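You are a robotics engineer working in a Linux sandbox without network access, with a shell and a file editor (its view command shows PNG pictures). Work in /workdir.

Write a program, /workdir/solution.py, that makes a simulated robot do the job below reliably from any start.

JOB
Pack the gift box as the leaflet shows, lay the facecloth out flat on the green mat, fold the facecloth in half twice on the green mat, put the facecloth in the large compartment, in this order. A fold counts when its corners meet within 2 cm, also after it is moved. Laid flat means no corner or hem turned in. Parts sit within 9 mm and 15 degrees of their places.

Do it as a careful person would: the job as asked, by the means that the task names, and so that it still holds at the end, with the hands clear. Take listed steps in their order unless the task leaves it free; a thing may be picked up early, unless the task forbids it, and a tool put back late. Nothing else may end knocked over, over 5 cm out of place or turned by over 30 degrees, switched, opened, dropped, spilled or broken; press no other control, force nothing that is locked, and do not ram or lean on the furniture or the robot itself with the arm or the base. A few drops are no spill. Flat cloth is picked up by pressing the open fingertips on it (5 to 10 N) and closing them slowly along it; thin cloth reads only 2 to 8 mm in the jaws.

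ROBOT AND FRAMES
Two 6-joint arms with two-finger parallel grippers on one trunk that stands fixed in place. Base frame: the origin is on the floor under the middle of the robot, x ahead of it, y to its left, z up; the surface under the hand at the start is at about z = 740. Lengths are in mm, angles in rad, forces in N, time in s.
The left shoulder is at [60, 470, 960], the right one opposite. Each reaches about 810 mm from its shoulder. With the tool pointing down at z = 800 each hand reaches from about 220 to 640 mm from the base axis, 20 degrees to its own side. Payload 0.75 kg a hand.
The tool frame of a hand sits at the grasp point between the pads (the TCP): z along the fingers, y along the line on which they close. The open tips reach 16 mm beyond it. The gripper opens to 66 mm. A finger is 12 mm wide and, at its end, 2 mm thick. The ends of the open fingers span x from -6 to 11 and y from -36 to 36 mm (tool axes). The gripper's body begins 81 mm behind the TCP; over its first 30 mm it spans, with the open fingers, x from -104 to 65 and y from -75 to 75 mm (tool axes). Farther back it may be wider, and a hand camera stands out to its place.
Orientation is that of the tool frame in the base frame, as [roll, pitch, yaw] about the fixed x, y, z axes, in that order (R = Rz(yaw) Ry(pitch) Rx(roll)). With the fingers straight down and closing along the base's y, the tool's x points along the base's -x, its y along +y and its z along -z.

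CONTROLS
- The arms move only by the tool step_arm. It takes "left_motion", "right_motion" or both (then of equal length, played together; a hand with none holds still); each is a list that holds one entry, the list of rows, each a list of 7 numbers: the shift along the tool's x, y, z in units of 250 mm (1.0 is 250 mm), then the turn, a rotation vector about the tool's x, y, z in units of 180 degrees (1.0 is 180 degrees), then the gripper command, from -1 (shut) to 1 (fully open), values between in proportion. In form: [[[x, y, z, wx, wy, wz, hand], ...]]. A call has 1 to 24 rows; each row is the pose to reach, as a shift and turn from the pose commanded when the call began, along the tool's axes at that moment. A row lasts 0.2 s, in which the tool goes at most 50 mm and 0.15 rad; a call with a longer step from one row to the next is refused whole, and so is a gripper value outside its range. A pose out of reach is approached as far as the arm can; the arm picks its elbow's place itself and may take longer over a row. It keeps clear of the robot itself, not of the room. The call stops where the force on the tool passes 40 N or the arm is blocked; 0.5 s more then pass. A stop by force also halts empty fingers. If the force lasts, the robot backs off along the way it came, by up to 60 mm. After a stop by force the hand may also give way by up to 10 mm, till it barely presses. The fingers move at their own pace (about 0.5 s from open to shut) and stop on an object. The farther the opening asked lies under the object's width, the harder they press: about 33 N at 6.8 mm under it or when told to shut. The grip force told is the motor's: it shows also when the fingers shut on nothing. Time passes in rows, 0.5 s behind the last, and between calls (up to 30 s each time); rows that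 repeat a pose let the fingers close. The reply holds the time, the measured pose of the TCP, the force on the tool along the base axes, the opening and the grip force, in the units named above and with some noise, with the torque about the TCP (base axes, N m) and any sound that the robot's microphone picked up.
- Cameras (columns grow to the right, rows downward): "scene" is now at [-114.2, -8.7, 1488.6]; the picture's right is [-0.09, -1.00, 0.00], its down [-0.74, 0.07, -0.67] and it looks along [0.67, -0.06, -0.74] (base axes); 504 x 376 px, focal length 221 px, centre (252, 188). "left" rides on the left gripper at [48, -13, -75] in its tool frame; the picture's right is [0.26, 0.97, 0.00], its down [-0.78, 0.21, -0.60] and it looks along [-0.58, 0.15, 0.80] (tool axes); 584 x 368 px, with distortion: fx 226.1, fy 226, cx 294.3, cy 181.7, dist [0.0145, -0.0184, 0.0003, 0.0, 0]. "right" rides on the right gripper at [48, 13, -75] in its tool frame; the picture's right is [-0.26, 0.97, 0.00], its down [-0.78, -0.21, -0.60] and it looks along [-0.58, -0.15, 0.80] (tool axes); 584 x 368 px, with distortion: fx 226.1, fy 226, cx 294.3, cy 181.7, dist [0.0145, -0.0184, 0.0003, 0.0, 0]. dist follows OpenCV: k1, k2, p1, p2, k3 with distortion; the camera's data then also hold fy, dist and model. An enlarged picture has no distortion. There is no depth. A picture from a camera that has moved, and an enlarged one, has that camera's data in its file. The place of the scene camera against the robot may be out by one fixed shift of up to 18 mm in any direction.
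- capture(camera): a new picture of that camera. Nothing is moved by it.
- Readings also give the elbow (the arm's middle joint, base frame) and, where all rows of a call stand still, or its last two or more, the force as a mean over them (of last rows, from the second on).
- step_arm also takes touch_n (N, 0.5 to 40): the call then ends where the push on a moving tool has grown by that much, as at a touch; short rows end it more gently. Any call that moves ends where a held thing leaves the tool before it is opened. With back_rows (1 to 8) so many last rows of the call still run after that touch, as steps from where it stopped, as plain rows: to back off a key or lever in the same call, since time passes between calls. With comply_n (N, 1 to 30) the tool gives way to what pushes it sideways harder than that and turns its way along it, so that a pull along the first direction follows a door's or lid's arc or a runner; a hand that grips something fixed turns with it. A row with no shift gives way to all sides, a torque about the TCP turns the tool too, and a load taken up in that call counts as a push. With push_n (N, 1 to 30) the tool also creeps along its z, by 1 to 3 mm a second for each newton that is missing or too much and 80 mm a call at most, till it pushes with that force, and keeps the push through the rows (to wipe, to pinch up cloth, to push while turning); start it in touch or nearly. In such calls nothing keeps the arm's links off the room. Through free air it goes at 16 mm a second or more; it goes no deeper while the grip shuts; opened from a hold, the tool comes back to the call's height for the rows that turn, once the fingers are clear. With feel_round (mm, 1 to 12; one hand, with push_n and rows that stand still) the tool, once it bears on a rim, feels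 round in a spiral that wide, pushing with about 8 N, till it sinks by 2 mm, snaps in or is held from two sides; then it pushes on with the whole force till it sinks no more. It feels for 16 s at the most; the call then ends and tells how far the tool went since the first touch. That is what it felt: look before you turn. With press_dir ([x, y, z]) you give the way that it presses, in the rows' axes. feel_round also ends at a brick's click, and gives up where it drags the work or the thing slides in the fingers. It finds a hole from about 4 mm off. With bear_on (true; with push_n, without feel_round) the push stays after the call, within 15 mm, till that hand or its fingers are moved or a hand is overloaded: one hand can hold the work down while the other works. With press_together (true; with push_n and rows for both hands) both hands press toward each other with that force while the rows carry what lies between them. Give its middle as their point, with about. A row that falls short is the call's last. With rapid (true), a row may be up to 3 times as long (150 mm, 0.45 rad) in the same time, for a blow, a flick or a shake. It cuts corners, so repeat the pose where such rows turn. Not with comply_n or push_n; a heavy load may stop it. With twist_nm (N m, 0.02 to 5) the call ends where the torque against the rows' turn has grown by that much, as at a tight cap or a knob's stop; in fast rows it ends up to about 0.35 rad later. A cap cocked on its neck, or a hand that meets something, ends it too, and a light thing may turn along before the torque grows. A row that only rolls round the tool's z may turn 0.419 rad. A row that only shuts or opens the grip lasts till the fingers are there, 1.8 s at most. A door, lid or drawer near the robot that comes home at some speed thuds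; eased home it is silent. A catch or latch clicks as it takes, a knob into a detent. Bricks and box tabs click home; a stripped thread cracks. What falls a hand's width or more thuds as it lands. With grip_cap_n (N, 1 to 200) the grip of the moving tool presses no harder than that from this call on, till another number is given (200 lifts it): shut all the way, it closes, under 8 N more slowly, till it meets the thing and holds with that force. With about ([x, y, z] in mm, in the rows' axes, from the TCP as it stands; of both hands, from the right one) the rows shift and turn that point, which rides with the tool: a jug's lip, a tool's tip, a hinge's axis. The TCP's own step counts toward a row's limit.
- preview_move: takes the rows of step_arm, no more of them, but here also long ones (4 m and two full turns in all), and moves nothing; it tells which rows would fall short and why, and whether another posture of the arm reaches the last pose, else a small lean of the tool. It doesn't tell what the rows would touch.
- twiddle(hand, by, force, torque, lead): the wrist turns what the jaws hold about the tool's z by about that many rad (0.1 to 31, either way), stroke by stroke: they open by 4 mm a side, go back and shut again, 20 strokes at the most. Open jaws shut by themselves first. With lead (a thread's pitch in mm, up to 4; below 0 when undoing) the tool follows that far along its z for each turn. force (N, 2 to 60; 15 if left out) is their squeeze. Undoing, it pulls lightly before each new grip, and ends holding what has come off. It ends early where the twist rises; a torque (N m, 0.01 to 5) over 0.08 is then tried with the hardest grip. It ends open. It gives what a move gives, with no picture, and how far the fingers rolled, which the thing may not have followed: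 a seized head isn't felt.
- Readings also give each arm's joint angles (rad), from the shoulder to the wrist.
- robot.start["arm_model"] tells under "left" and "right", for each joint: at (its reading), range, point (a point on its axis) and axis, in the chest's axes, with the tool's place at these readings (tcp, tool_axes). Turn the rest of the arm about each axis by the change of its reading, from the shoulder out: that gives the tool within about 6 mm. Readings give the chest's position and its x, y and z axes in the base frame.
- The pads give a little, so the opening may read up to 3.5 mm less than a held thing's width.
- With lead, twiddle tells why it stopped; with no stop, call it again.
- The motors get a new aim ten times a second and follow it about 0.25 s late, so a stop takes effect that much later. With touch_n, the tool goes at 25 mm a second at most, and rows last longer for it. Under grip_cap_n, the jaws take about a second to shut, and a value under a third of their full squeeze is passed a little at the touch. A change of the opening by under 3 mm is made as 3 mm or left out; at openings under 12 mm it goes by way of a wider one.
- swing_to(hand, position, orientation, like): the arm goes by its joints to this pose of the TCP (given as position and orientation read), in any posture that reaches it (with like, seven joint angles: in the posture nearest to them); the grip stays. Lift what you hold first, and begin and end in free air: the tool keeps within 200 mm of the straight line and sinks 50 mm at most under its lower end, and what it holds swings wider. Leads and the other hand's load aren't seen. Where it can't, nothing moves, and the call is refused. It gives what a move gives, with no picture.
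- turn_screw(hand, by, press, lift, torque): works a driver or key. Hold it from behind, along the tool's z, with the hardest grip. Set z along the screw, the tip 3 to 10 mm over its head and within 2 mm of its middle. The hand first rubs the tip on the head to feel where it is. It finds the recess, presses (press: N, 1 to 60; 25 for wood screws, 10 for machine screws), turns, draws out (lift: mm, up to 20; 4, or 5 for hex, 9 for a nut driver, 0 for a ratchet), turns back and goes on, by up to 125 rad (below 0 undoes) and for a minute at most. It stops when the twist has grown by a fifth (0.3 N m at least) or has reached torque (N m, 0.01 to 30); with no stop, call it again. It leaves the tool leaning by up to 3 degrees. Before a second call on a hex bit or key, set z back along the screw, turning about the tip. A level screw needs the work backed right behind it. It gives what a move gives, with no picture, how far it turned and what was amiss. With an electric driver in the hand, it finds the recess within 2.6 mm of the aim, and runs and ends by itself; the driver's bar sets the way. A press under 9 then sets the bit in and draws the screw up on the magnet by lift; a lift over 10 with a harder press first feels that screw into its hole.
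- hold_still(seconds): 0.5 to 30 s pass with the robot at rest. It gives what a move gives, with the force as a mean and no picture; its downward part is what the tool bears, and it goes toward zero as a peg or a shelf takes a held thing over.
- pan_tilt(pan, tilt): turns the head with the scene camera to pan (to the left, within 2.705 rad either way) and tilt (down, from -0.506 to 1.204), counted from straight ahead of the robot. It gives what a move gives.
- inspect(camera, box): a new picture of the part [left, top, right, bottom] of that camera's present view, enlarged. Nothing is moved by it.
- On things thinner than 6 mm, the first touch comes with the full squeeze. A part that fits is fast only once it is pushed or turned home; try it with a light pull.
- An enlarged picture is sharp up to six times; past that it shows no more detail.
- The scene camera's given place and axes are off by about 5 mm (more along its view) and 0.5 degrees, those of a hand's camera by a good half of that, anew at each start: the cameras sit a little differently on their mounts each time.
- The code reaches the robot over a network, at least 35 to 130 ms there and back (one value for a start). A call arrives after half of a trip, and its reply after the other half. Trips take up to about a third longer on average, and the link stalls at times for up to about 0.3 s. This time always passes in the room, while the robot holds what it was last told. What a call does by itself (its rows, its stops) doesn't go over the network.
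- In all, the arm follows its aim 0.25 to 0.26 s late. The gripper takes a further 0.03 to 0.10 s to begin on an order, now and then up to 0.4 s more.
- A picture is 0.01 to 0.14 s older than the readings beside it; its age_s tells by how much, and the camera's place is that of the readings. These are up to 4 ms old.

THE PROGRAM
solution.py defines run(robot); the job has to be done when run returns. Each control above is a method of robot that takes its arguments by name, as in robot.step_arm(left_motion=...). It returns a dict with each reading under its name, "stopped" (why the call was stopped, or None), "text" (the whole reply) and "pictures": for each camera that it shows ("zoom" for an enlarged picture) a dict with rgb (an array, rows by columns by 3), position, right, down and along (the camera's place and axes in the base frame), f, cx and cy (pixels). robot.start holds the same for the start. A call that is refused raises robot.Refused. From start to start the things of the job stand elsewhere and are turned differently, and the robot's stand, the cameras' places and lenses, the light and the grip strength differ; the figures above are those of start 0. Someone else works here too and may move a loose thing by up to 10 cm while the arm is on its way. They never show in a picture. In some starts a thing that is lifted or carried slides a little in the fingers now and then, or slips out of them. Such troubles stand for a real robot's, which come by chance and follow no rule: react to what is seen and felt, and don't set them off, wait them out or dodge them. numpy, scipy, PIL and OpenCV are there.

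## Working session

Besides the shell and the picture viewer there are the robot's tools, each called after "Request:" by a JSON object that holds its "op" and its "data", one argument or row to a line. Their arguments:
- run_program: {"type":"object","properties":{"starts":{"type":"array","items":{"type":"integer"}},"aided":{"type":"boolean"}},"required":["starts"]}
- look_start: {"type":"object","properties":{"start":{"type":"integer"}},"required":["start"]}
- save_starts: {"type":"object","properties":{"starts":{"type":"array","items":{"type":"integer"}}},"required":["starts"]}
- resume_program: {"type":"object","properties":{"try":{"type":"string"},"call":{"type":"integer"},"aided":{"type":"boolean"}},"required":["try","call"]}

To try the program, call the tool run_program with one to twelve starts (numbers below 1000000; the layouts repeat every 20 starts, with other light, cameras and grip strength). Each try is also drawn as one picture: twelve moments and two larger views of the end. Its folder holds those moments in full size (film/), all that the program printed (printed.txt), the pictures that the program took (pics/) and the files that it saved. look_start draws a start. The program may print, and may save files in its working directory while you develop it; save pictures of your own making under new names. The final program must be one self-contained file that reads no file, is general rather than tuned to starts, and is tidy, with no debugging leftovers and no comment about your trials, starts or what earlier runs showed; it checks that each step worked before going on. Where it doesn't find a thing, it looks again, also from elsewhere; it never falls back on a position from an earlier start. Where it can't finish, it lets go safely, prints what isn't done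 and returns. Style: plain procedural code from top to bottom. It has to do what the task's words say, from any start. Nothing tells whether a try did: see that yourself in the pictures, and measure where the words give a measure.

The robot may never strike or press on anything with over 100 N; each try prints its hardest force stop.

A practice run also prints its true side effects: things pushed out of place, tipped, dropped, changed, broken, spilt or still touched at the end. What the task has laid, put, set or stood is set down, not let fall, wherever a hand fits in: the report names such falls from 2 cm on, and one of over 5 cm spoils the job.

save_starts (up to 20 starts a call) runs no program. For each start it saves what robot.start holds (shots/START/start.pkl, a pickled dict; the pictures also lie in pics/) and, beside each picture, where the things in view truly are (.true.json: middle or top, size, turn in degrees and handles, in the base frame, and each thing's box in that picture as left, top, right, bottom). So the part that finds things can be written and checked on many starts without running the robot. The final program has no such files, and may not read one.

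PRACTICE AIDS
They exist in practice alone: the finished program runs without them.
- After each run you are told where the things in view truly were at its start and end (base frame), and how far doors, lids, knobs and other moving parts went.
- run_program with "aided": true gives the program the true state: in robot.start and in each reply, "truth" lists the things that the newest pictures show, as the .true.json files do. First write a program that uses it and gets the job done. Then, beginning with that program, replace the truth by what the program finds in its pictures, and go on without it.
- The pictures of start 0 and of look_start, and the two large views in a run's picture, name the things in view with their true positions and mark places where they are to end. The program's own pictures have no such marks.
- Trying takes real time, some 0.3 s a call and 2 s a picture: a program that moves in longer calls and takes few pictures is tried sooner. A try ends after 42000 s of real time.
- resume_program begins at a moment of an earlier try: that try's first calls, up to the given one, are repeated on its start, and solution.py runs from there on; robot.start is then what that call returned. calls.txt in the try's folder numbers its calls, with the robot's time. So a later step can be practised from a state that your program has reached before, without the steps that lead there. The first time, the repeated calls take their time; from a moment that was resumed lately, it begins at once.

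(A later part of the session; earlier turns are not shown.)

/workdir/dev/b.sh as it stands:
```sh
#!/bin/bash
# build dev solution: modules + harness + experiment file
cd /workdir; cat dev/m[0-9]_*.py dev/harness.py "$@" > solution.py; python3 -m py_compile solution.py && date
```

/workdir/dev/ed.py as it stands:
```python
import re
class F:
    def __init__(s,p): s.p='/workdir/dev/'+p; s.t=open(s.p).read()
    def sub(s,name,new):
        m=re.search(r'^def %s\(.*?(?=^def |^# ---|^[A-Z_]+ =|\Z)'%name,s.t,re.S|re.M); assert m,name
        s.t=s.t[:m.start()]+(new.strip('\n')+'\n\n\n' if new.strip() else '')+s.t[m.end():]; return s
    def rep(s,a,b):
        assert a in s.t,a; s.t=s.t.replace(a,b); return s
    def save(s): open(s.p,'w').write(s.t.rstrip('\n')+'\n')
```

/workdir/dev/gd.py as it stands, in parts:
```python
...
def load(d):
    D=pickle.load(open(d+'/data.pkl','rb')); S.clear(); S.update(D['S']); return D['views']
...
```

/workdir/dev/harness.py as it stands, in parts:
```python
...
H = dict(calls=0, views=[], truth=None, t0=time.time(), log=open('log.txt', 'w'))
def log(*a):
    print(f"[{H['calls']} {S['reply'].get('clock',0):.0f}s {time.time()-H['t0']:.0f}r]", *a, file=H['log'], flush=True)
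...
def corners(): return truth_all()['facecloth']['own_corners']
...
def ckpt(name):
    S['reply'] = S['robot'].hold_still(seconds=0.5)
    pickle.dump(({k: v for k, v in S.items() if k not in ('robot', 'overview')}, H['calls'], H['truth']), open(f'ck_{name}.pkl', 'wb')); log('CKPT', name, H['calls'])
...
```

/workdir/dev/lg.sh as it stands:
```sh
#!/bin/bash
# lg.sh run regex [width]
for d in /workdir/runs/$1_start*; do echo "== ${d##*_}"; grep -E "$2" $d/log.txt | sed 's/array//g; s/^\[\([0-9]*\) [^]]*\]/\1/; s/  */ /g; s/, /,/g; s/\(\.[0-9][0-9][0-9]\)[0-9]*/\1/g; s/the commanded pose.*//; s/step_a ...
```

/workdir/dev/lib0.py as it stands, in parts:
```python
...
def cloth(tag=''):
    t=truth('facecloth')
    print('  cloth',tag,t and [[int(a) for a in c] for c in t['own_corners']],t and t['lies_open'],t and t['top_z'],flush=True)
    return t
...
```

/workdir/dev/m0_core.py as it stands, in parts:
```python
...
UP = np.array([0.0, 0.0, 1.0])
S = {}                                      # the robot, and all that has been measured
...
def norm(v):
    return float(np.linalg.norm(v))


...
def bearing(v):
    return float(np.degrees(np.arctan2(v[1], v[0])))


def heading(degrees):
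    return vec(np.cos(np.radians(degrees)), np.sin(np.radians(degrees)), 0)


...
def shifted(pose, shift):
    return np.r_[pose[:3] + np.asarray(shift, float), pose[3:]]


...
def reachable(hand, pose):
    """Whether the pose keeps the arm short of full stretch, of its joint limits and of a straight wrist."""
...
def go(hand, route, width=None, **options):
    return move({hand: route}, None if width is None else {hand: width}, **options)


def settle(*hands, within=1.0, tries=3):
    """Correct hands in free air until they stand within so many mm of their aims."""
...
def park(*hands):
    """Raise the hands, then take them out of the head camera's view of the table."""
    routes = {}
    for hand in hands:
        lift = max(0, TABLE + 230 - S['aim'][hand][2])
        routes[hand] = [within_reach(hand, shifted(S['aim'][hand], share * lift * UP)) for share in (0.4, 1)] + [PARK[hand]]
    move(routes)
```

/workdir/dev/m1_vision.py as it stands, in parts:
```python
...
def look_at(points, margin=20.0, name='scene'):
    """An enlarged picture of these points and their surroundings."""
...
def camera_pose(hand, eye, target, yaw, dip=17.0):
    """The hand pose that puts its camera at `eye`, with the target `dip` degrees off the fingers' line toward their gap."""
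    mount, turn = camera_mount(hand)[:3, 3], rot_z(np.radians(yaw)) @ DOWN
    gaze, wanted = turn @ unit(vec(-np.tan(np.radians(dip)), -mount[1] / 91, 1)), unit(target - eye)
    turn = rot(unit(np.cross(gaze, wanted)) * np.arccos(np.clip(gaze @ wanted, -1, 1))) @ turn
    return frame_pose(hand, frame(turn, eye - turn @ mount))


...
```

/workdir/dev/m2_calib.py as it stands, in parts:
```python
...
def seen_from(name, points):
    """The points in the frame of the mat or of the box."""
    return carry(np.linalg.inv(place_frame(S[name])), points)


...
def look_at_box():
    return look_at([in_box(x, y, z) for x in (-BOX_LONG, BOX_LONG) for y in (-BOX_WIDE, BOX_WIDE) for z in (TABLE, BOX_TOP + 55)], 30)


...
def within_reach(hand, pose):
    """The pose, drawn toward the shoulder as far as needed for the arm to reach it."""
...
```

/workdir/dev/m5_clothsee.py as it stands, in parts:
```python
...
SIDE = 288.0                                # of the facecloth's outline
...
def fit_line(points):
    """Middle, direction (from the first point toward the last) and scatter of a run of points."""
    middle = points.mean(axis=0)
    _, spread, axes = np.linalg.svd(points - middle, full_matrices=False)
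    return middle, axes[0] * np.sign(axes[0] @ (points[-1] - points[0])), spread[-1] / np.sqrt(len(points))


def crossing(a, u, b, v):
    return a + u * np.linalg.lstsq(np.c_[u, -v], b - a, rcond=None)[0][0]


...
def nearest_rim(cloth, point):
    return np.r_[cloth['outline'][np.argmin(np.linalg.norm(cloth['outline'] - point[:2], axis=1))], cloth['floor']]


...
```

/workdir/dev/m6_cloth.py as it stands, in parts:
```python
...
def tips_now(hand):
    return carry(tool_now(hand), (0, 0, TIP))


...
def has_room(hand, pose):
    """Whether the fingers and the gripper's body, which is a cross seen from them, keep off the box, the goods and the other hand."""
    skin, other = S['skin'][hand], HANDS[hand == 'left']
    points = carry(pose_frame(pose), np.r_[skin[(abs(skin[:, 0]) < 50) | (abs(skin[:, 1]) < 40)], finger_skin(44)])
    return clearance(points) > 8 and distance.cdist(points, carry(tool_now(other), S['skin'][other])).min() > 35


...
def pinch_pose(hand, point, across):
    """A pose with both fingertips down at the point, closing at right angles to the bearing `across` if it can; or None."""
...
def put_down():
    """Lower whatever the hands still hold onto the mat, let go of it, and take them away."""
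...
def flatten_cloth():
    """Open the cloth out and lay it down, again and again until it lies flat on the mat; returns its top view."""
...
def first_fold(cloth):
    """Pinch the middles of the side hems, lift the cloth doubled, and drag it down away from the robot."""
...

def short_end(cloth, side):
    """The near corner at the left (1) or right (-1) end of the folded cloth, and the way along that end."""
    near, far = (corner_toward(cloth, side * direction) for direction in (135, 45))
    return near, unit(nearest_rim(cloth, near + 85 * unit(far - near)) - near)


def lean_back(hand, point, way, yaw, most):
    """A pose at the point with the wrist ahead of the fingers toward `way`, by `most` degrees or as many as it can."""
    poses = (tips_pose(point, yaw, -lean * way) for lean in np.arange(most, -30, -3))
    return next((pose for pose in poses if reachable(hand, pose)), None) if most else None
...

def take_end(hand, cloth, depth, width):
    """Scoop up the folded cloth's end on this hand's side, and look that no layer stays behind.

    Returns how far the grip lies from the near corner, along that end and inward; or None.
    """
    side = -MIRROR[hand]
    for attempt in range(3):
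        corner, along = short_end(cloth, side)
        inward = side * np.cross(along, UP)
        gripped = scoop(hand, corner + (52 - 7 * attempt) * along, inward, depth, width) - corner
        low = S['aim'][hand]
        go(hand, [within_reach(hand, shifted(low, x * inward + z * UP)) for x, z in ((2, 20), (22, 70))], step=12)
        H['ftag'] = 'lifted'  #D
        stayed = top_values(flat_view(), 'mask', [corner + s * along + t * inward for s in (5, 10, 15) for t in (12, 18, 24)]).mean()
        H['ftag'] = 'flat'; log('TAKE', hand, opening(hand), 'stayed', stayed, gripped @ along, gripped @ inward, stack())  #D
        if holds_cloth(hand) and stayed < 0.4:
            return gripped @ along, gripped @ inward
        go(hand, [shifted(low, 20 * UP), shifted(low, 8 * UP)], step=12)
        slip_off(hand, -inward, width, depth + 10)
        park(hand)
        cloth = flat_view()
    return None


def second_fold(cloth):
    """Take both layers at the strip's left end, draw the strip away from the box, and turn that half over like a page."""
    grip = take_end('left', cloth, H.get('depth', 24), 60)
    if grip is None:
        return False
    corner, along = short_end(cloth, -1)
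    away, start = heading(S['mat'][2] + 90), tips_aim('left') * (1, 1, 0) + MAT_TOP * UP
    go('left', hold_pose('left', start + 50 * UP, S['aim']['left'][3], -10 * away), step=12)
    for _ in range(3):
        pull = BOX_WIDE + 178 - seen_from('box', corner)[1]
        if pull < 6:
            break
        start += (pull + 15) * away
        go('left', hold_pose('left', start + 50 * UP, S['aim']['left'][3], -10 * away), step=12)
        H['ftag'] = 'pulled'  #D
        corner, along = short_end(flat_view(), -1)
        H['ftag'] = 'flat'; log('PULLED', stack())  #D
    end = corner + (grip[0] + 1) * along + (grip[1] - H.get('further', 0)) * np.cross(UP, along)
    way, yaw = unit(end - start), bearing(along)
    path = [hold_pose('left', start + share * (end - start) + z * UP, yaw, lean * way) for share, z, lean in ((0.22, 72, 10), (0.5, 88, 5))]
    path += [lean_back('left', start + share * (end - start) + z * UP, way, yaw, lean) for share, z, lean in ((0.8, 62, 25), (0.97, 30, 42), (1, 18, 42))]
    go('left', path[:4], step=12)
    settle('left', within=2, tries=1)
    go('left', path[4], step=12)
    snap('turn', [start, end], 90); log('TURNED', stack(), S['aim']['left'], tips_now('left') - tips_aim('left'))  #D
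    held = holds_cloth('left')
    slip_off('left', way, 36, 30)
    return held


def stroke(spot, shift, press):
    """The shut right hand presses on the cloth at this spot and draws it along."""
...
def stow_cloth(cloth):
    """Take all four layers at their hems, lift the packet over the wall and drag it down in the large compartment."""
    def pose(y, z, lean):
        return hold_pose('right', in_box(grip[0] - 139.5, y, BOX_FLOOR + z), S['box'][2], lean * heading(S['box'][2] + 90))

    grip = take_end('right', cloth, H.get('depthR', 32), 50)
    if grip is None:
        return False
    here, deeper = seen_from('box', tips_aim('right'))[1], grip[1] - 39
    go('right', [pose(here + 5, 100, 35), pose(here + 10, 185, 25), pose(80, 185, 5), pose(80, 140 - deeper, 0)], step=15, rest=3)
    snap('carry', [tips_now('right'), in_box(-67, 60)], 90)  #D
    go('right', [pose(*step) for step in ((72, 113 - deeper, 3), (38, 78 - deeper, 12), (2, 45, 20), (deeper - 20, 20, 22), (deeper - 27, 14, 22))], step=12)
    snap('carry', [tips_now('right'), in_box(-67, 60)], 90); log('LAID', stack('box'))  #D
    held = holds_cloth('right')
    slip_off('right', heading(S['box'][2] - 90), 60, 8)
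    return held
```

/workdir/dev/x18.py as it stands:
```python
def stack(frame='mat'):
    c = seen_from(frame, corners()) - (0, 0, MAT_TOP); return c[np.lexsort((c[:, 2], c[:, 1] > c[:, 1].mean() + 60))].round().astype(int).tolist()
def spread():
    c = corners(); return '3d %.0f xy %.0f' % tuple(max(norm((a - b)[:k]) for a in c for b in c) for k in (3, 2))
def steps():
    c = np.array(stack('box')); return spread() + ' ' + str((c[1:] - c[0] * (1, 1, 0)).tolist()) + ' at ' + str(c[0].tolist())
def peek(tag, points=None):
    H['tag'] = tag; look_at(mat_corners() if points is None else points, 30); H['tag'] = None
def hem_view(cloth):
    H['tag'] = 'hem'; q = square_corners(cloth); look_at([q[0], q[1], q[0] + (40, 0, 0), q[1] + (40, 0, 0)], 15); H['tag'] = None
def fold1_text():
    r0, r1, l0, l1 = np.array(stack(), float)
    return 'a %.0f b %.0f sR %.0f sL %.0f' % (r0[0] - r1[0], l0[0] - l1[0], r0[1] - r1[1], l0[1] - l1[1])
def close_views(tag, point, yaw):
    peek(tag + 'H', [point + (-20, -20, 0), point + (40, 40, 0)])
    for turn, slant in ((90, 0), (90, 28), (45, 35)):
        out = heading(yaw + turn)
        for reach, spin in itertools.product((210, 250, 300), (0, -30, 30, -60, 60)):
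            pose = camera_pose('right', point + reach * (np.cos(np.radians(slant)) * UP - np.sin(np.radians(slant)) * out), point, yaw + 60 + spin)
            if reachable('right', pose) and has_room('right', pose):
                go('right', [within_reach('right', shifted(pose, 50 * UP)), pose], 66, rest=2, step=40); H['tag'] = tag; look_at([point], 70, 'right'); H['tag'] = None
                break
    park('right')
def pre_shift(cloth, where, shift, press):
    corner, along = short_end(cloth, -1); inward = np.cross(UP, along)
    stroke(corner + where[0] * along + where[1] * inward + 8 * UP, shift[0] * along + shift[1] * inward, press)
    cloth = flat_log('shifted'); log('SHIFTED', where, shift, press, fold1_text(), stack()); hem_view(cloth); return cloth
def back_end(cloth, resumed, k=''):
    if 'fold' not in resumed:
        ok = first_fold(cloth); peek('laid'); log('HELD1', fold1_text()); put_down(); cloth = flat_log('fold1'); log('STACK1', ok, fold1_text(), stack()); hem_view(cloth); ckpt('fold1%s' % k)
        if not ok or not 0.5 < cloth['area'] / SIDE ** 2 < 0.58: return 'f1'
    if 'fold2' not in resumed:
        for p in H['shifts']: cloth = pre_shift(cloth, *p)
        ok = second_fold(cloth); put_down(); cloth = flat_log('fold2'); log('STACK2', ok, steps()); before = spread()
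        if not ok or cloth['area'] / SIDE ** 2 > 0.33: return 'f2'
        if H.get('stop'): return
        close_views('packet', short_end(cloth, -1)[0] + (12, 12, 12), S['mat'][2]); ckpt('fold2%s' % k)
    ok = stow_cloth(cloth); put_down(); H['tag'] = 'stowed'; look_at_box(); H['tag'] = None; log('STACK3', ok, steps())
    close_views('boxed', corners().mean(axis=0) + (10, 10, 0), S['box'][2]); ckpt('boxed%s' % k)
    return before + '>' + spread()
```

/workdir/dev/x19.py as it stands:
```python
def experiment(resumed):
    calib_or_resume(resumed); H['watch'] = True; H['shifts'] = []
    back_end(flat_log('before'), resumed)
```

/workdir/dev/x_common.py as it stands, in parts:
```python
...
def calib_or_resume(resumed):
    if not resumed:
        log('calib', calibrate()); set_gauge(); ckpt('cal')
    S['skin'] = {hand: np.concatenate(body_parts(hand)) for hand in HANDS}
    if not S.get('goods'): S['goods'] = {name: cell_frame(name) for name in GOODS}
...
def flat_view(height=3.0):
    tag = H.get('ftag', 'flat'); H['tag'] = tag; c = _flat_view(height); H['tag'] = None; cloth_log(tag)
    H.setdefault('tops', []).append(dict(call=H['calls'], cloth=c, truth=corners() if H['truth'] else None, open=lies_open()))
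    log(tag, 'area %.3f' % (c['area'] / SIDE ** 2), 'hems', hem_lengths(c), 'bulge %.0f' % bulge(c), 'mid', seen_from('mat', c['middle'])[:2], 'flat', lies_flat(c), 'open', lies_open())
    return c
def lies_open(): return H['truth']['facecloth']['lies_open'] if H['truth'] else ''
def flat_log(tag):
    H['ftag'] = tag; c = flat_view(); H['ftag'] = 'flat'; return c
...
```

Request:
{"op": "resume_program", "data": {
  "try": "042_start16",
  "call": 148,
  "aided": true
}}

```text
start 16: the program ran to its end; ended at 380 s after 66 calls; force stops 0; side effects: none; picture: runs/047_start16/film.png
truly, at the start (base frame, mm): gift box middle [451.0, -225.0, 760.0], turned -90.0 degrees; squid can middle [551.0, -403.0, 790.0], turned -120.0 degrees; meat loaf can middle [334.0, -422.0, 790.0], turned -95.0 degrees; bean can middle [464.0, -379.0, 790.0], turned 140.0 degrees; soap pack middle [429.0, -491.0, 790.0], turned -104.0 degrees; candle pack middle [332.0, -579.0, 795.0], turned 114.0 degrees; coffee pack middle [580.0, -493.0, 791.0], turned -88.0 degrees; biscuit pack middle [488.0, -570.0, 790.0], turned 167.0 degrees; facecloth middle [441.0, 70.0, 767.0], its own corners [[419.0, 136.0, 762.0], [474.0, 85.0, 746.0], [503.0, 119.0, 782.0], [326.0, 0.0, 748.0]], 23% lying open; green mat top [436.0, 120.0, 744.0], turned -92.0 degrees; large compartment top [384.0, -225.0, 743.0], turned -90.0 degrees; green mat middle [436.0, 120.0, 742.0], turned -92.0 degrees; gift goods board middle [451.0, -445.0, 743.0], turned -90.0 degrees
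truly, at the end (base frame, mm): gift box middle [451.0, -225.0, 760.0], turned -90.0 degrees; squid can middle [551.0, -403.0, 790.0], turned -120.0 degrees; meat loaf can middle [334.0, -422.0, 790.0], turned -95.0 degrees; bean can middle [464.0, -379.0, 790.0], turned 140.0 degrees; soap pack middle [429.0, -491.0, 790.0], turned -104.0 degrees; candle pack middle [332.0, -579.0, 795.0], turned 114.0 degrees; coffee pack middle [580.0, -493.0, 791.0], turned -88.0 degrees; biscuit pack middle [488.0, -570.0, 790.0], turned 167.0 degrees; facecloth middle [374.0, -215.0, 755.0], its own corners [[318.0, -296.0, 759.0], [321.0, -299.0, 755.0], [323.0, -295.0, 747.0], [314.0, -280.0, 763.0]], 27% lying open; green mat top [436.0, 120.0, 744.0], turned -92.0 degrees; large compartment top [383.0, -225.0, 743.0], turned -90.0 degrees; gift goods board middle [451.0, -445.0, 743.0], turned -90.0 degrees
```

```bash
cd /workdir/dev; ./lg.sh 047 'scoop|IN |TAKE|PULLED|TURNED|STACK|LAID|STOP|CLOSE|Error' 200; python3 sheet.py 047 'edgeH|lifted|pulled|turn|fold2|packetH|stowed|boxedH' 330 4
```

```text
== start16
153 scoop probe 1.986 [-0.9 1. -4. ] [-4.4,3.7,7.8]
154 scoop trial [ 1.2 -0. -0.4] [3.6,1.7,-4.4]
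156 scoop in [-0.8 0.4 -1.8] [-3.6,-0.4,2.7]
159 IN [[-141,-147,9],[-144,-145,16],[-135,142,4],[-141,144,11]]
163 TAKE left 4.8 stayed 0.0 47.850 30.655 [[-141,-146,10],[-145,-142,15],[-123,128,63],[-131,130,75]]
166 PULLED [[-146,-64,10],[-150,-60,16],[-138,205,57],[-141,201,70]]
170 TURNED [[-146,-65,9],[-150,-60,15],[-153,-59,20],[-145,-46,24]] [340.5 75.3 774.4 -4.4 3.5 38.8] [0.6 2.1 1.2]
174 STACK2 True 3d 23 xy 19 [[-5,3,12],[-9,5,17],[-7,18,20]] at [-162,284,7]
186 scoop probe 0.220 [-0.4 -1.1 -2.2] [-3.1,-3.2,3.7]
187 scoop trial [-1.6 -0.1 -1. ] [-3.2,-5.6,3.3]
189 scoop in [-1. 0.7 0.7] [4.3,5.7,-5.0]
192 IN [[-143,-60,15],[-148,-61,22],[-153,-59,26],[-152,-46,26]]
196 TAKE right 9.2 stayed 0.0 53.417 42.125 [[-142,-34,92],[-146,-34,103],[-150,-18,107],[-150,-32,108]]
201 LAID [[-127,-47,43],[-136,-32,49],[-131,-44,53],[-136,-40,57]]
205 STACK3 True 3d 24 xy 20 [[-2,-4,11],[-5,-1,15],[-9,15,19]] at [-128,-70,3]
(1320, 738)
```

View /workdir/v/a.png

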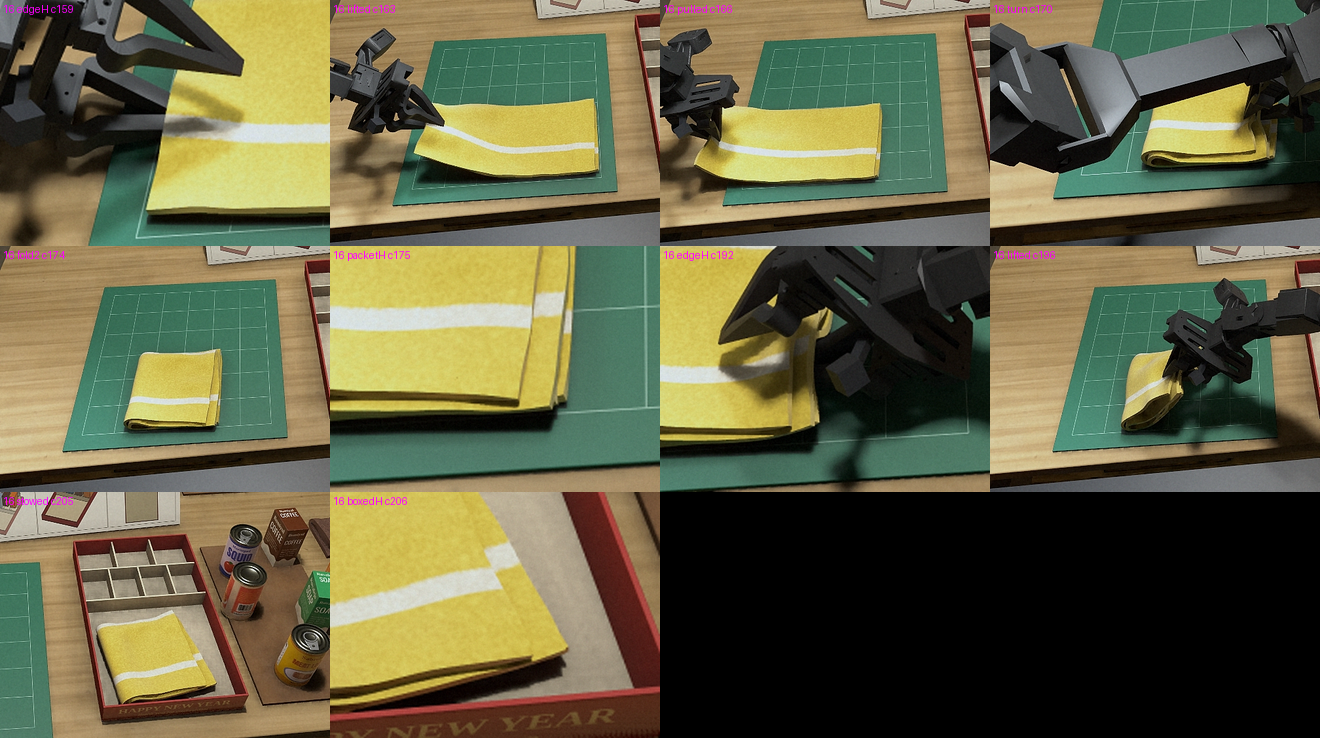

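```bash
cd /workdir/dev; ./lg.sh 047 'cloth (before|lifted|pulled|turn|fold2|carry)' 200
```

```text
== start16
149 cloth before [[302,265,757],[291,-22,760],[294,-24,753],[304,262,749]] sides [287,8,286,9] 0.52
163 cloth lifted [[312,252,819],[290,-19,759],[294,-23,754],[319,250,807]] sides [278,8,279,14] 0.47
166 cloth pulled [[303,323,814],[287,63,760],[291,59,754],[307,327,801]] sides [266,8,273,14] 0.47
170 cloth turn [[285,64,764],[287,63,759],[291,58,753],[293,77,768]] sides [5,9,24,16] 0.27
174 cloth fold2 [[282,63,761],[286,61,756],[291,58,751],[284,76,764]] sides [7,8,23,13] 0.27
196 cloth lifted [[288,91,852],[292,89,847],[296,89,836],[289,105,851]] sides [7,12,23,14] 0.19
199 cloth carry [[316,-140,927],[320,-146,924],[325,-156,917],[316,-132,916]] sides [8,13,26,14] 0.12
201 cloth carry [[318,-266,801],[323,-270,797],[327,-273,787],[318,-258,793]] sides [8,11,18,11] 0.23
```

```bash
cd /workdir/dev
cat > /tmp/e.py <<'EOF'
from ed import F
f = F('m6_cloth.py')
f.sub('stroke', '''def stroke(spot, way, travel):
    """The shut right hand presses on the top layer at this spot and slides it so far toward `way`."""
    pose = pinch_pose('right', spot - 2 * UP, bearing(way) + 90)
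    if pose is None:
        return
    go('right', [within_reach('right', shifted(pose, z * UP)) for z in (130, 25)], 0, step=40, turn=7.5)
    settle('right', within=2, tries=1)
    go('right', pose, step=5, rest=1)
    start, reach = tips_now('right'), travel + 4
    for _ in range(3):
        go('right', shifted(pose, reach * way), step=4)
        slid = (tips_now('right') - start) @ way
        log('stroke', tips_now('right') - start, start - spot, S['reply']['right_ft_force'])  #D
        if slid > travel - 2:
            break
        reach += min(8, travel - slid)
    go('right', [within_reach('right', shifted(pose, slid * way + z * UP)) for z in (0, 30, 110)], step=12)
    S['width']['right'] = 66.0
    park('right')
''')
f.rep("""    end = corner + (grip[0] + 1)""", """    if H.get('ease', 10):
        go('left', shifted(S['aim']['left'], -12 * away), step=12)
        stroke(corner + 35 * (along + away), -away, H.get('ease', 10))
        H['ftag'] = 'eased'  #D
        corner, along = short_end(flat_view(), -1)
        H['ftag'] = 'flat'; log('EASED', stack())  #D
    end = corner + (grip[0] + 1)""")
f.rep("H.get('further', 0)", "H.get('further', 12)")
f.rep("def take_end(hand, cloth, depth, width):", "def take_end(hand, cloth, offset, depth, width):")
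f.rep("corner + (52 - 7 * attempt) * along", "corner + (offset - 7 * attempt) * along")
f.rep("take_end('left', cloth, H", "take_end('left', cloth, 52, H")
f.rep("take_end('right', cloth, H", "take_end('right', cloth, H.get('offR', 68), H")
f.save()
EOF
PYTHONPATH=. python3 /tmp/e.py; cd ..; dev/b.sh dev/x_common.py dev/x18.py dev/x19.py
```

```text
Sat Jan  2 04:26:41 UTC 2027
```

Request:
{"op": "resume_program", "data": {
  "try": "042_start16",
  "call": 148,
  "aided": true
}}

```text
start 16: the program ran to its end; ended at 401 s after 74 calls; force stops 0; side effects: none; picture: runs/048_start16/film.png
truly, at the start (base frame, mm): gift box middle [451.0, -225.0, 760.0], turned -90.0 degrees; squid can middle [551.0, -403.0, 790.0], turned -120.0 degrees; meat loaf can middle [334.0, -422.0, 790.0], turned -95.0 degrees; bean can middle [464.0, -379.0, 790.0], turned 140.0 degrees; soap pack middle [429.0, -491.0, 790.0], turned -104.0 degrees; candle pack middle [332.0, -579.0, 795.0], turned 114.0 degrees; coffee pack middle [580.0, -493.0, 791.0], turned -88.0 degrees; biscuit pack middle [488.0, -570.0, 790.0], turned 167.0 degrees; facecloth middle [441.0, 70.0, 767.0], its own corners [[419.0, 136.0, 762.0], [474.0, 85.0, 746.0], [503.0, 119.0, 782.0], [326.0, 0.0, 748.0]], 23% lying open; green mat top [436.0, 120.0, 744.0], turned -92.0 degrees; large compartment top [384.0, -225.0, 743.0], turned -90.0 degrees; green mat middle [436.0, 120.0, 742.0], turned -92.0 degrees; gift goods board middle [451.0, -445.0, 743.0], turned -90.0 degrees
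truly, at the end (base frame, mm): gift box middle [451.0, -225.0, 760.0], turned -90.0 degrees; squid can middle [551.0, -403.0, 790.0], turned -120.0 degrees; meat loaf can middle [334.0, -422.0, 790.0], turned -95.0 degrees; bean can middle [464.0, -379.0, 790.0], turned 140.0 degrees; soap pack middle [429.0, -491.0, 790.0], turned -104.0 degrees; candle pack middle [332.0, -579.0, 795.0], turned 114.0 degrees; coffee pack middle [580.0, -493.0, 791.0], turned -88.0 degrees; biscuit pack middle [488.0, -570.0, 790.0], turned 167.0 degrees; facecloth middle [383.0, -217.0, 756.0], its own corners [[317.0, -292.0, 755.0], [329.0, -295.0, 754.0], [336.0, -289.0, 747.0], [317.0, -281.0, 761.0]], 26% lying open; green mat top [436.0, 120.0, 744.0], turned -92.0 degrees; large compartment top [384.0, -225.0, 743.0], turned -90.0 degrees; gift goods board middle [451.0, -445.0, 743.0], turned -90.0 degrees
```

```bash
cd /workdir/dev; ./lg.sh 048 'stroke|IN |TAKE|PULLED|EASED|TURNED|STACK|LAID|STOP|CLOSE|Error' 200; python3 sheet.py 048 'eased|fold2|packetH|carry|stowed|boxedH' 330 4
```

```text
== start16
159 IN [[-141,-147,9],[-144,-145,16],[-136,141,4],[-141,143,12]]
163 TAKE left 4.8 stayed 0.0 48.650 30.444 [[-141,-146,10],[-145,-142,16],[-123,129,62],[-131,131,74]]
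166 PULLED [[-146,-64,10],[-151,-59,16],[-138,205,57],[-142,202,68]]
171 stroke [ -3.2 -13.1 0.5] [-0.2 3.8 9.4] [3.9,13.6,-1.2]
175 EASED [[-146,-68,9],[-151,-67,17],[-129,199,58],[-135,195,69]]
179 TURNED [[-146,-68,9],[-151,-67,16],[-162,-67,19],[-156,-55,26]] [332.7 63.3 774.9 -3.7 4.2 35.8] [0.3 2.5 0.7]
183 STACK2 True 3d 23 xy 19 [[-5,-1,11],[-19,1,12],[-15,11,19]] at [-162,280,5]
193 CLOSE right 1 [334.8 29.1 773.3 -10.2 9.8 54.1] scoop
194 CLOSE right 5 [335.4 32.3 774. -10.2 9.8 54.1] scoop
200 IN [[-143,-68,6],[-163,-69,12],[-149,-70,12],[-161,-58,19]]
204 TAKE right 9.2 stayed 0.0 71.080 41.856 [[-138,-49,73],[-154,-57,87],[-143,-53,88],[-153,-40,96]]
207 CLOSE right 1 [ 385.9 -249.3 777.8 0.2 -0.1 22. ] stow_cloth
209 LAID [[-115,-50,28],[-119,-51,44],[-131,-53,45],[-127,-40,46]]
209 CLOSE right 1 [ 385.9 -254.9 773.8 0.2 -0.1 22. ] slip_off
210 CLOSE right 2 [ 385.9 -254.7 783.8 0.2 -0.1 22. ] slip_off
213 STACK3 True 3d 25 xy 21 [[-7,-6,10],[-19,-3,11],[-19,8,17]] at [-115,-64,3]
(1320, 492)
```

View /workdir/v/a.png

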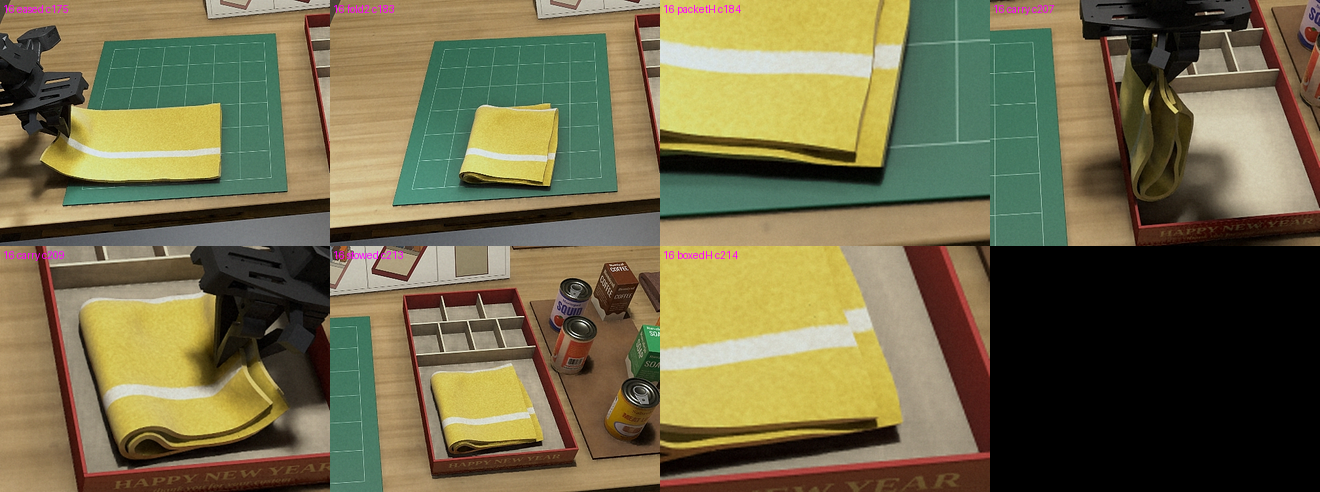

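```bash
cd /workdir/dev; cat off.py; cat > t36.py <<'EOF'
from off import *
import pickle,glob,sys
from PIL import Image, ImageDraw
for r in sys.argv[1].split(','):
  for d in sorted(glob.glob(f'/workdir/runs/{r}_start*')):
    D=pickle.load(open(d+'/data.pkl','rb')); S.update(D['S'])
    for t in D['tops']:
        c=t['cloth']
        if t['truth'] is None: continue
        k,al=short_end(c,-1); tr=seen_from('mat',t['truth']); tr=tr[np.argsort(tr[:,1])]
        print(r,t['call'],'%.2f'%(c['area']/SIDE**2),np.round(seen_from('mat',k)[:2]),'%.1f'%(bearing(al)-S['mat'][2]),np.round(tr[:2]-(0,0,744)).astype(int).tolist())
EOF
python3 t36.py 047,048; ./lg.sh 048 'cloth (turn|fold2)' 200
```

```text
# offline helpers
import sys,pickle,glob,types
sys.path.insert(0,'/workdir/dev')
def load_src(*mods):
    g={}
    for f in sorted(glob.glob('/workdir/dev/m[0-9]_*.py')):
        if not mods or f.split('/')[-1][1] in mods: exec(compile(open(f).read(),f,'exec'),g)
    g['np'].set_printoptions(precision=1,suppress=True,linewidth=200)
    return g
== start16
179 cloth turn [[275,56,763],[286,56,760],[291,55,753],[282,68,770]] sides [11,9,23,16] 0.26
183 cloth fold2 [[272,55,756],[286,53,755],[291,54,749],[276,65,763]] sides [14,8,23,13] 0.27Traceback (most recent call last):
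  File "/workdir/dev/t36.py", line 6, in <module>
    D=pickle.load(open(d+'/data.pkl','rb')); S.update(D['S'])
                                             ^
NameError: name 'S' is not defined
```

```bash
cd /workdir/dev; sed -i 's/^import pickle,glob,sys$/globals().update(load_src())/' t36.py; python3 t36.py 047,048
```

```text
047 149 0.53 [-146. -144.] -2.8 [[-141, -147, 9], [-144, -145, 16]]
047 163 0.53 [-142. -146.] -1.2 [[-141, -146, 10], [-145, -142, 15]]
047 166 0.49 [-147.  -64.] -2.9 [[-146, -64, 10], [-150, -60, 16]]
047 174 0.28 [-156.  -59.] -6.2 [[-146, -65, 7], [-151, -62, 12]]
047 196 0.16 [-141.    8.] -30.5 [[-146, -34, 103], [-142, -34, 92]]
048 149 0.53 [-146. -144.] -2.8 [[-141, -147, 9], [-144, -145, 16]]
048 163 0.54 [-145. -143.] -3.3 [[-141, -146, 10], [-145, -142, 16]]
048 166 0.49 [-148.  -63.] -3.4 [[-146, -64, 10], [-151, -59, 16]]
048 175 0.48 [-154.  -65.] -2.2 [[-146, -68, 9], [-151, -67, 17]]
048 183 0.29 [-167.  -67.] -8.8 [[-151, -70, 11], [-146, -69, 5]]
048 204 0.18 [-107.  -47.] 16.7 [[-154, -57, 87], [-143, -53, 88]]
```

```bash
cd /workdir/dev; python3 sheet.py 042,047 'packet' 400 3 10,16,4
```

```text
(1200, 1778)
```

View /workdir/v/a.png

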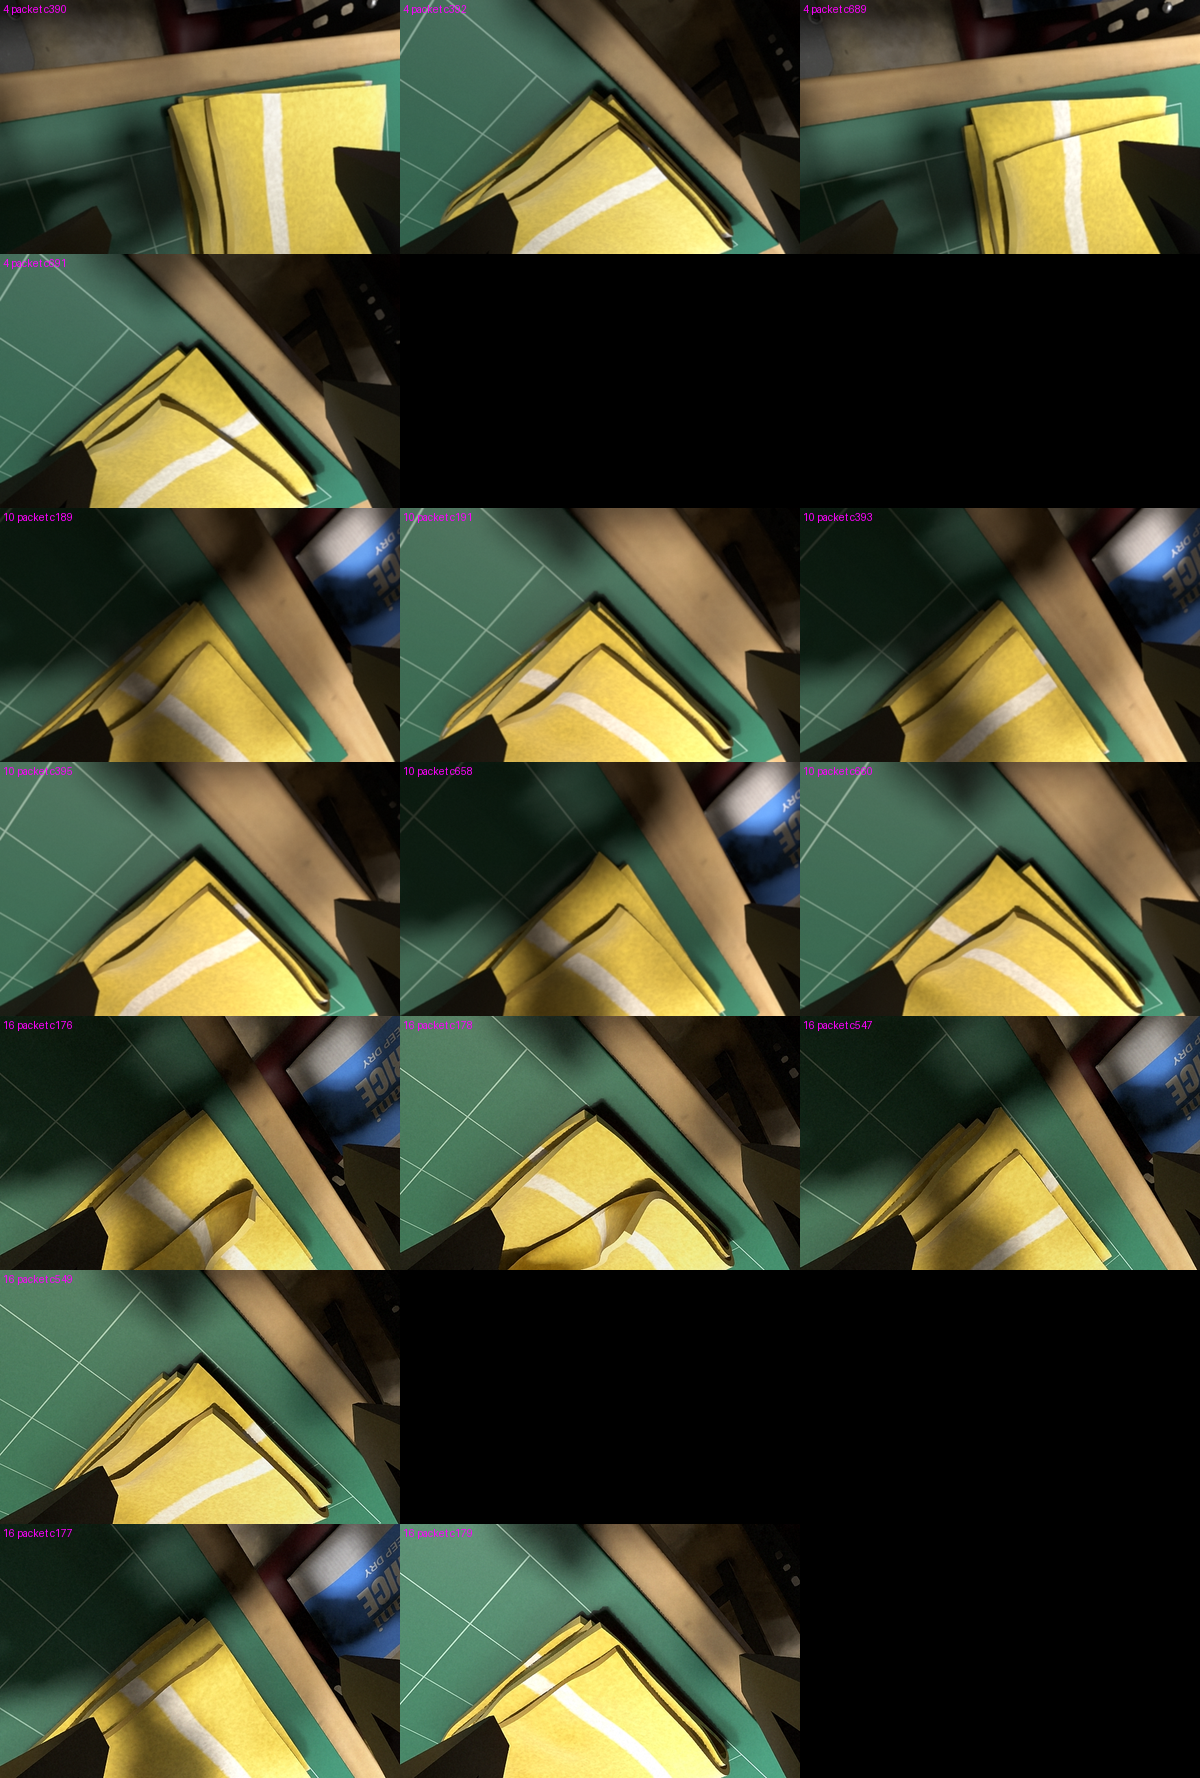

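```bash
cd /workdir/dev
cat > /tmp/e.py <<'EOF'
from ed import F
f = F('m6_cloth.py')
f.sub('short_end', '''def short_end(cloth, side):
    """The near corner at the left (1) or right (-1) end of the folded cloth, and the way along that end."""
    outline = cloth['outline']
    k = np.argmax(outline @ heading(S['mat'][2] + side * 135)[:2])
    hems = [fit_line(outline[(k + sense * np.arange(10, 80)) % len(outline)])[:2] for sense in (1, -1)]
    along = max((way for _, way in hems), key=lambda way: way @ heading(S['mat'][2])[:2])
    corner = crossing(*hems[0], *hems[1])
    return np.r_[corner if norm(corner - outline[k]) < 15 else outline[k], cloth['floor']], np.r_[along, 0]
''')
f.rep("(grip[0] + 1) * along", "(grip[0] + 9) * along")
f.rep("BOX_WIDE + 178", "BOX_WIDE + 188")
f.rep("grip[0] - 139.5", "grip[0] - 146")
f.rep("H.get('offR', 68)", "H.get('offR', 64)")
f.save()
EOF
PYTHONPATH=. python3 /tmp/e.py; python3 t36.py 047,048,042 | awk '$3>0.25 && $3<0.6' | head -50; python3 - <<'EOF'
import json,glob
for k in range(20):
    t={x['name']:x for x in json.load(open(glob.glob(f'/workdir/shots/{k}/pics/*scene.true.json')[0])) if 'centre' in x} if True else 0
    try: print(k,[round(a-b) for a,b in zip(t['green mat']['centre'][:2],t['gift box']['centre'][:2])],end='; ')
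    except Exception as e: print(k,list(t)[:3],end='; ')
EOF
```

```text
047 149 0.53 [-147. -148.] -0.2 [[-141, -147, 9], [-144, -145, 16]]
047 163 0.53 [-147. -148.] -0.0 [[-141, -146, 10], [-145, -142, 15]]
047 166 0.49 [-153.  -66.] -1.9 [[-146, -64, 10], [-150, -60, 16]]
047 174 0.28 [-159.  -65.] -2.1 [[-146, -65, 7], [-151, -62, 12]]
048 149 0.53 [-147. -148.] -0.2 [[-141, -147, 9], [-144, -145, 16]]
048 163 0.54 [-148. -148.] -0.3 [[-141, -146, 10], [-145, -142, 16]]
048 166 0.49 [-154.  -66.] -1.2 [[-146, -64, 10], [-151, -59, 16]]
048 175 0.48 [-155.  -70.] 0.7 [[-146, -68, 9], [-151, -67, 17]]
048 183 0.29 [-167.  -68.] -8.0 [[-151, -70, 11], [-146, -69, 5]]
042 41 0.28 [ -29. -171.] 26.1 [[-27, -174, 3], [67, -38, 2]]
042 112 0.29 [-139. -143.] 47.4 [[-147, -143, 87], [-105, 18, 2]]
042 133 0.41 [-132. -153.] 72.3 [[-133, -183, 42], [18, 6, 3]]
042 138 0.48 [-224. -140.] 24.8 [[-223, -143, 0], [18, 6, 3]]
042 145 0.52 [-224. -141.] 25.6 [[-223, -143, 0], [18, 6, 3]]
042 203 0.38 [-133. -115.] -28.1 [[-139, -140, 103], [15, 18, 32]]
042 218 0.34 [-152.  -98.] 12.8 [[-132, -126, 53], [-120, 111, 23]]
042 224 0.38 [-141. -114.] 51.0 [[-117, -126, 3], [-127, 111, 13]]
042 231 0.35 [-141. -114.] 59.9 [[-117, -126, 3], [-127, 111, 13]]
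042 270 0.38 [-114.  -90.] 38.5 [[-132, -141, 103], [38, 17, 8]]
042 329 0.55 [-146. -148.] 0.1 [[-145, -147, 8], [-139, -146, 3]]
042 343 0.53 [-146. -148.] 0.2 [[-145, -147, 8], [-139, -146, 3]]
042 346 0.52 [-114. -110.] 15.4 [[-122, -111, 3], [-170, -51, 3]]
042 348 0.32 [-112.  -27.] 16.6 [[-119, -28, 3], [-170, 33, 3]]
042 357 0.33 [-109.  -27.] 16.7 [[-119, -28, 3], [-142, 13, 11]]
042 377 0.28 [-172.   51.] -14.9 [[-108, 10, 60], [-152, 30, 67]]
042 436 0.32 [-146. -145.] 17.3 [[-100, -129, 3], [-127, -68, 3]]
042 443 0.29 [-147. -145.] 22.3 [[-100, -129, 3], [-127, -68, 3]]
042 489 0.36 [-132. -132.] 47.4 [[-137, -151, 62], [11, 21, 3]]
042 572 0.39 [-140. -118.] -27.9 [[-141, -144, 56], [41, 16, 11]]
042 650 0.48 [-111. -130.] 50.8 [[-140, -148, 79], [26, 17, 3]]
042 113 0.47 [-134. -113.] 6.1 [[-137, -149, 55], [47, 1, 3]]
042 159 0.56 [-149. -150.] -0.1 [[-141, -148, 5], [-147, -146, 11]]
042 173 0.49 [-149. -150.] -0.2 [[-141, -148, 5], [-147, -146, 11]]
042 176 0.49 [-157.  -42.] -2.7 [[-152, -40, 5], [-158, -38, 11]]
042 178 0.48 [-159.  -24.] -4.0 [[-153, -24, 5], [-159, -21, 11]]
042 186 0.29 [-160.  -25.] -2.9 [[-157, -27, 16], [-153, -24, 5]]
042 318 0.43 [-130. -108.] 12.3 [[-142, -149, 83], [31, 0, 8]]
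042 366 0.55 [-151. -152.] 1.5 [[-149, -150, 10], [-142, -147, 5]]
042 380 0.52 [-151. -152.] 1.5 [[-149, -150, 10], [-142, -147, 6]]
042 383 0.47 [-161.  -31.] -1.4 [[-153, -30, 6], [-159, -29, 10]]
042 390 0.29 [-163.  -33.] -2.1 [[-161, -32, 14], [-160, -30, 8]]
042 510 0.45 [-134. -106.] 16.2 [[-143, -148, 72], [29, 14, 22]]
042 587 0.49 [ -93. -123.] 65.6 [[-143, -151, 72], [20, 27, 16]]
042 627 0.56 [-142. -150.] 0.9 [[-141, -147, 10], [-130, -144, 4]]
042 642 0.50 [-142. -150.] 0.8 [[-141, -147, 10], [-130, -144, 4]]
042 645 0.50 [-158.  -47.] -5.0 [[-143, -48, 6], [-156, -39, 9]]
042 647 0.48 [-158.  -28.] -4.6 [[-146, -29, 6], [-158, -20, 9]]
042 655 0.30 [-157.  -38.] 1.6 [[-149, -35, 8], [-146, -29, 4]]
042 733 0.28 [-165. -155.] -12.0 [[-162, -149, 8], [-148, -147, 3]]
042 98 0.47 [-137. -122.] 17.8 [[-134, -149, 53], [37, 16, 3]]
0 []; 1 []; 2 []; 3 []; 4 []; 5 []; 6 []; 7 []; 8 []; 9 []; 10 []; 11 []; 12 []; 13 []; 14 []; 15 []; 16 []; 17 []; 18 []; 19 []; 
```

```bash
cd /workdir/dev; cat > /tmp/e.py <<'EOF'
from ed import F
f = F('m6_cloth.py')
f.rep("H.get('depth', 24)", "26").rep("H.get('further', 12)", "13").rep("H.get('depthR', 32)", "34").rep("H.get('offR', 64)", "64")
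f.save()
f = F('x18.py')
f.sub('close_views', '''def close_views(tag, point, yaw):
    peek(tag + 'H', [point + (-20, -20, 0), point + (40, 40, 0)]); first = True
    for turn, slant in ((45, 15), (20, 30), (45, 38), (70, 30)):
        out = heading(yaw + turn)
        for reach, spin in itertools.product((210, 250, 300), (0, -30, 30, -60, 60)):
            pose = camera_pose('right', point + reach * (np.cos(np.radians(slant)) * UP - np.sin(np.radians(slant)) * out), point, yaw + 60 + spin, 12)
            if reachable('right', pose) and has_room('right', pose):
                go('right', [within_reach('right', shifted(pose, 50 * UP)), pose][not first:], 66, rest=2, step=40); first = False
                H['tag'] = tag; look_at([point], 60, 'right'); H['tag'] = None; log('VIEW', turn, slant, reach, spin)
                break
    park('right')
''')
f.sub('back_end', '''def end_widths(cloth):
    return [round(norm(nearest_rim(cloth, short_end(cloth, side)[0] + 25 * heading(S['mat'][2] - 90 * side) + 170 * heading(S['mat'][2])) - short_end(cloth, side)[0] - 25 * heading(S['mat'][2] - 90 * side))) for side in (-1, 1)]
def back_end(cloth, resumed, k=''):
    if 'fold' not in resumed:
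        ok = first_fold(cloth); put_down(); cloth = flat_log('fold1'); log('STACK1', ok, fold1_text(), stack(), end_widths(cloth)); hem_view(cloth); ckpt('fold1%s' % k)
        if not ok or not 0.5 < cloth['area'] / SIDE ** 2 < 0.58: return 'f1'
    if 'fold2' not in resumed:
        ok = second_fold(cloth); put_down(); cloth = flat_log('fold2'); log('STACK2', ok, H.get('ease'), steps()); before = spread()
        if not ok or cloth['area'] / SIDE ** 2 > 0.33: return 'f2'
        close_views('packet', short_end(cloth, -1)[0] + (15, 15, 12), S['mat'][2]); ckpt('fold2%s' % k)
    ok = stow_cloth(cloth); put_down(); H['tag'] = 'stowed'; look_at_box(); H['tag'] = None; log('STACK3', ok, steps())
    close_views('boxed', corners().mean(axis=0) + (10, 10, 0), S['box'][2])
    return before[-2:] + '>' + spread()[-2:]
''')
f.save()
EOF
PYTHONPATH=. python3 /tmp/e.py
cat > x21.py <<'EOF'
def experiment(resumed):
    calib_or_resume(resumed); H['watch'] = True; H['limit'] = 3000; out = []; odd = int(S['mat'][0]) % 2
    try:
        for k in range(9):
            H['ease'] = (0, 12)[(k + odd) % 2]
            cloth = flatten_cloth(); log('ACCEPT', lies_open(), stack()); ckpt('fine%d' % k); out.append(back_end(cloth, '', k))
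    finally: print(out)
EOF
cd ..; dev/b.sh dev/x_common.py dev/x18.py dev/x21.py
```

```text
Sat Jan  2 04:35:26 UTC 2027
```

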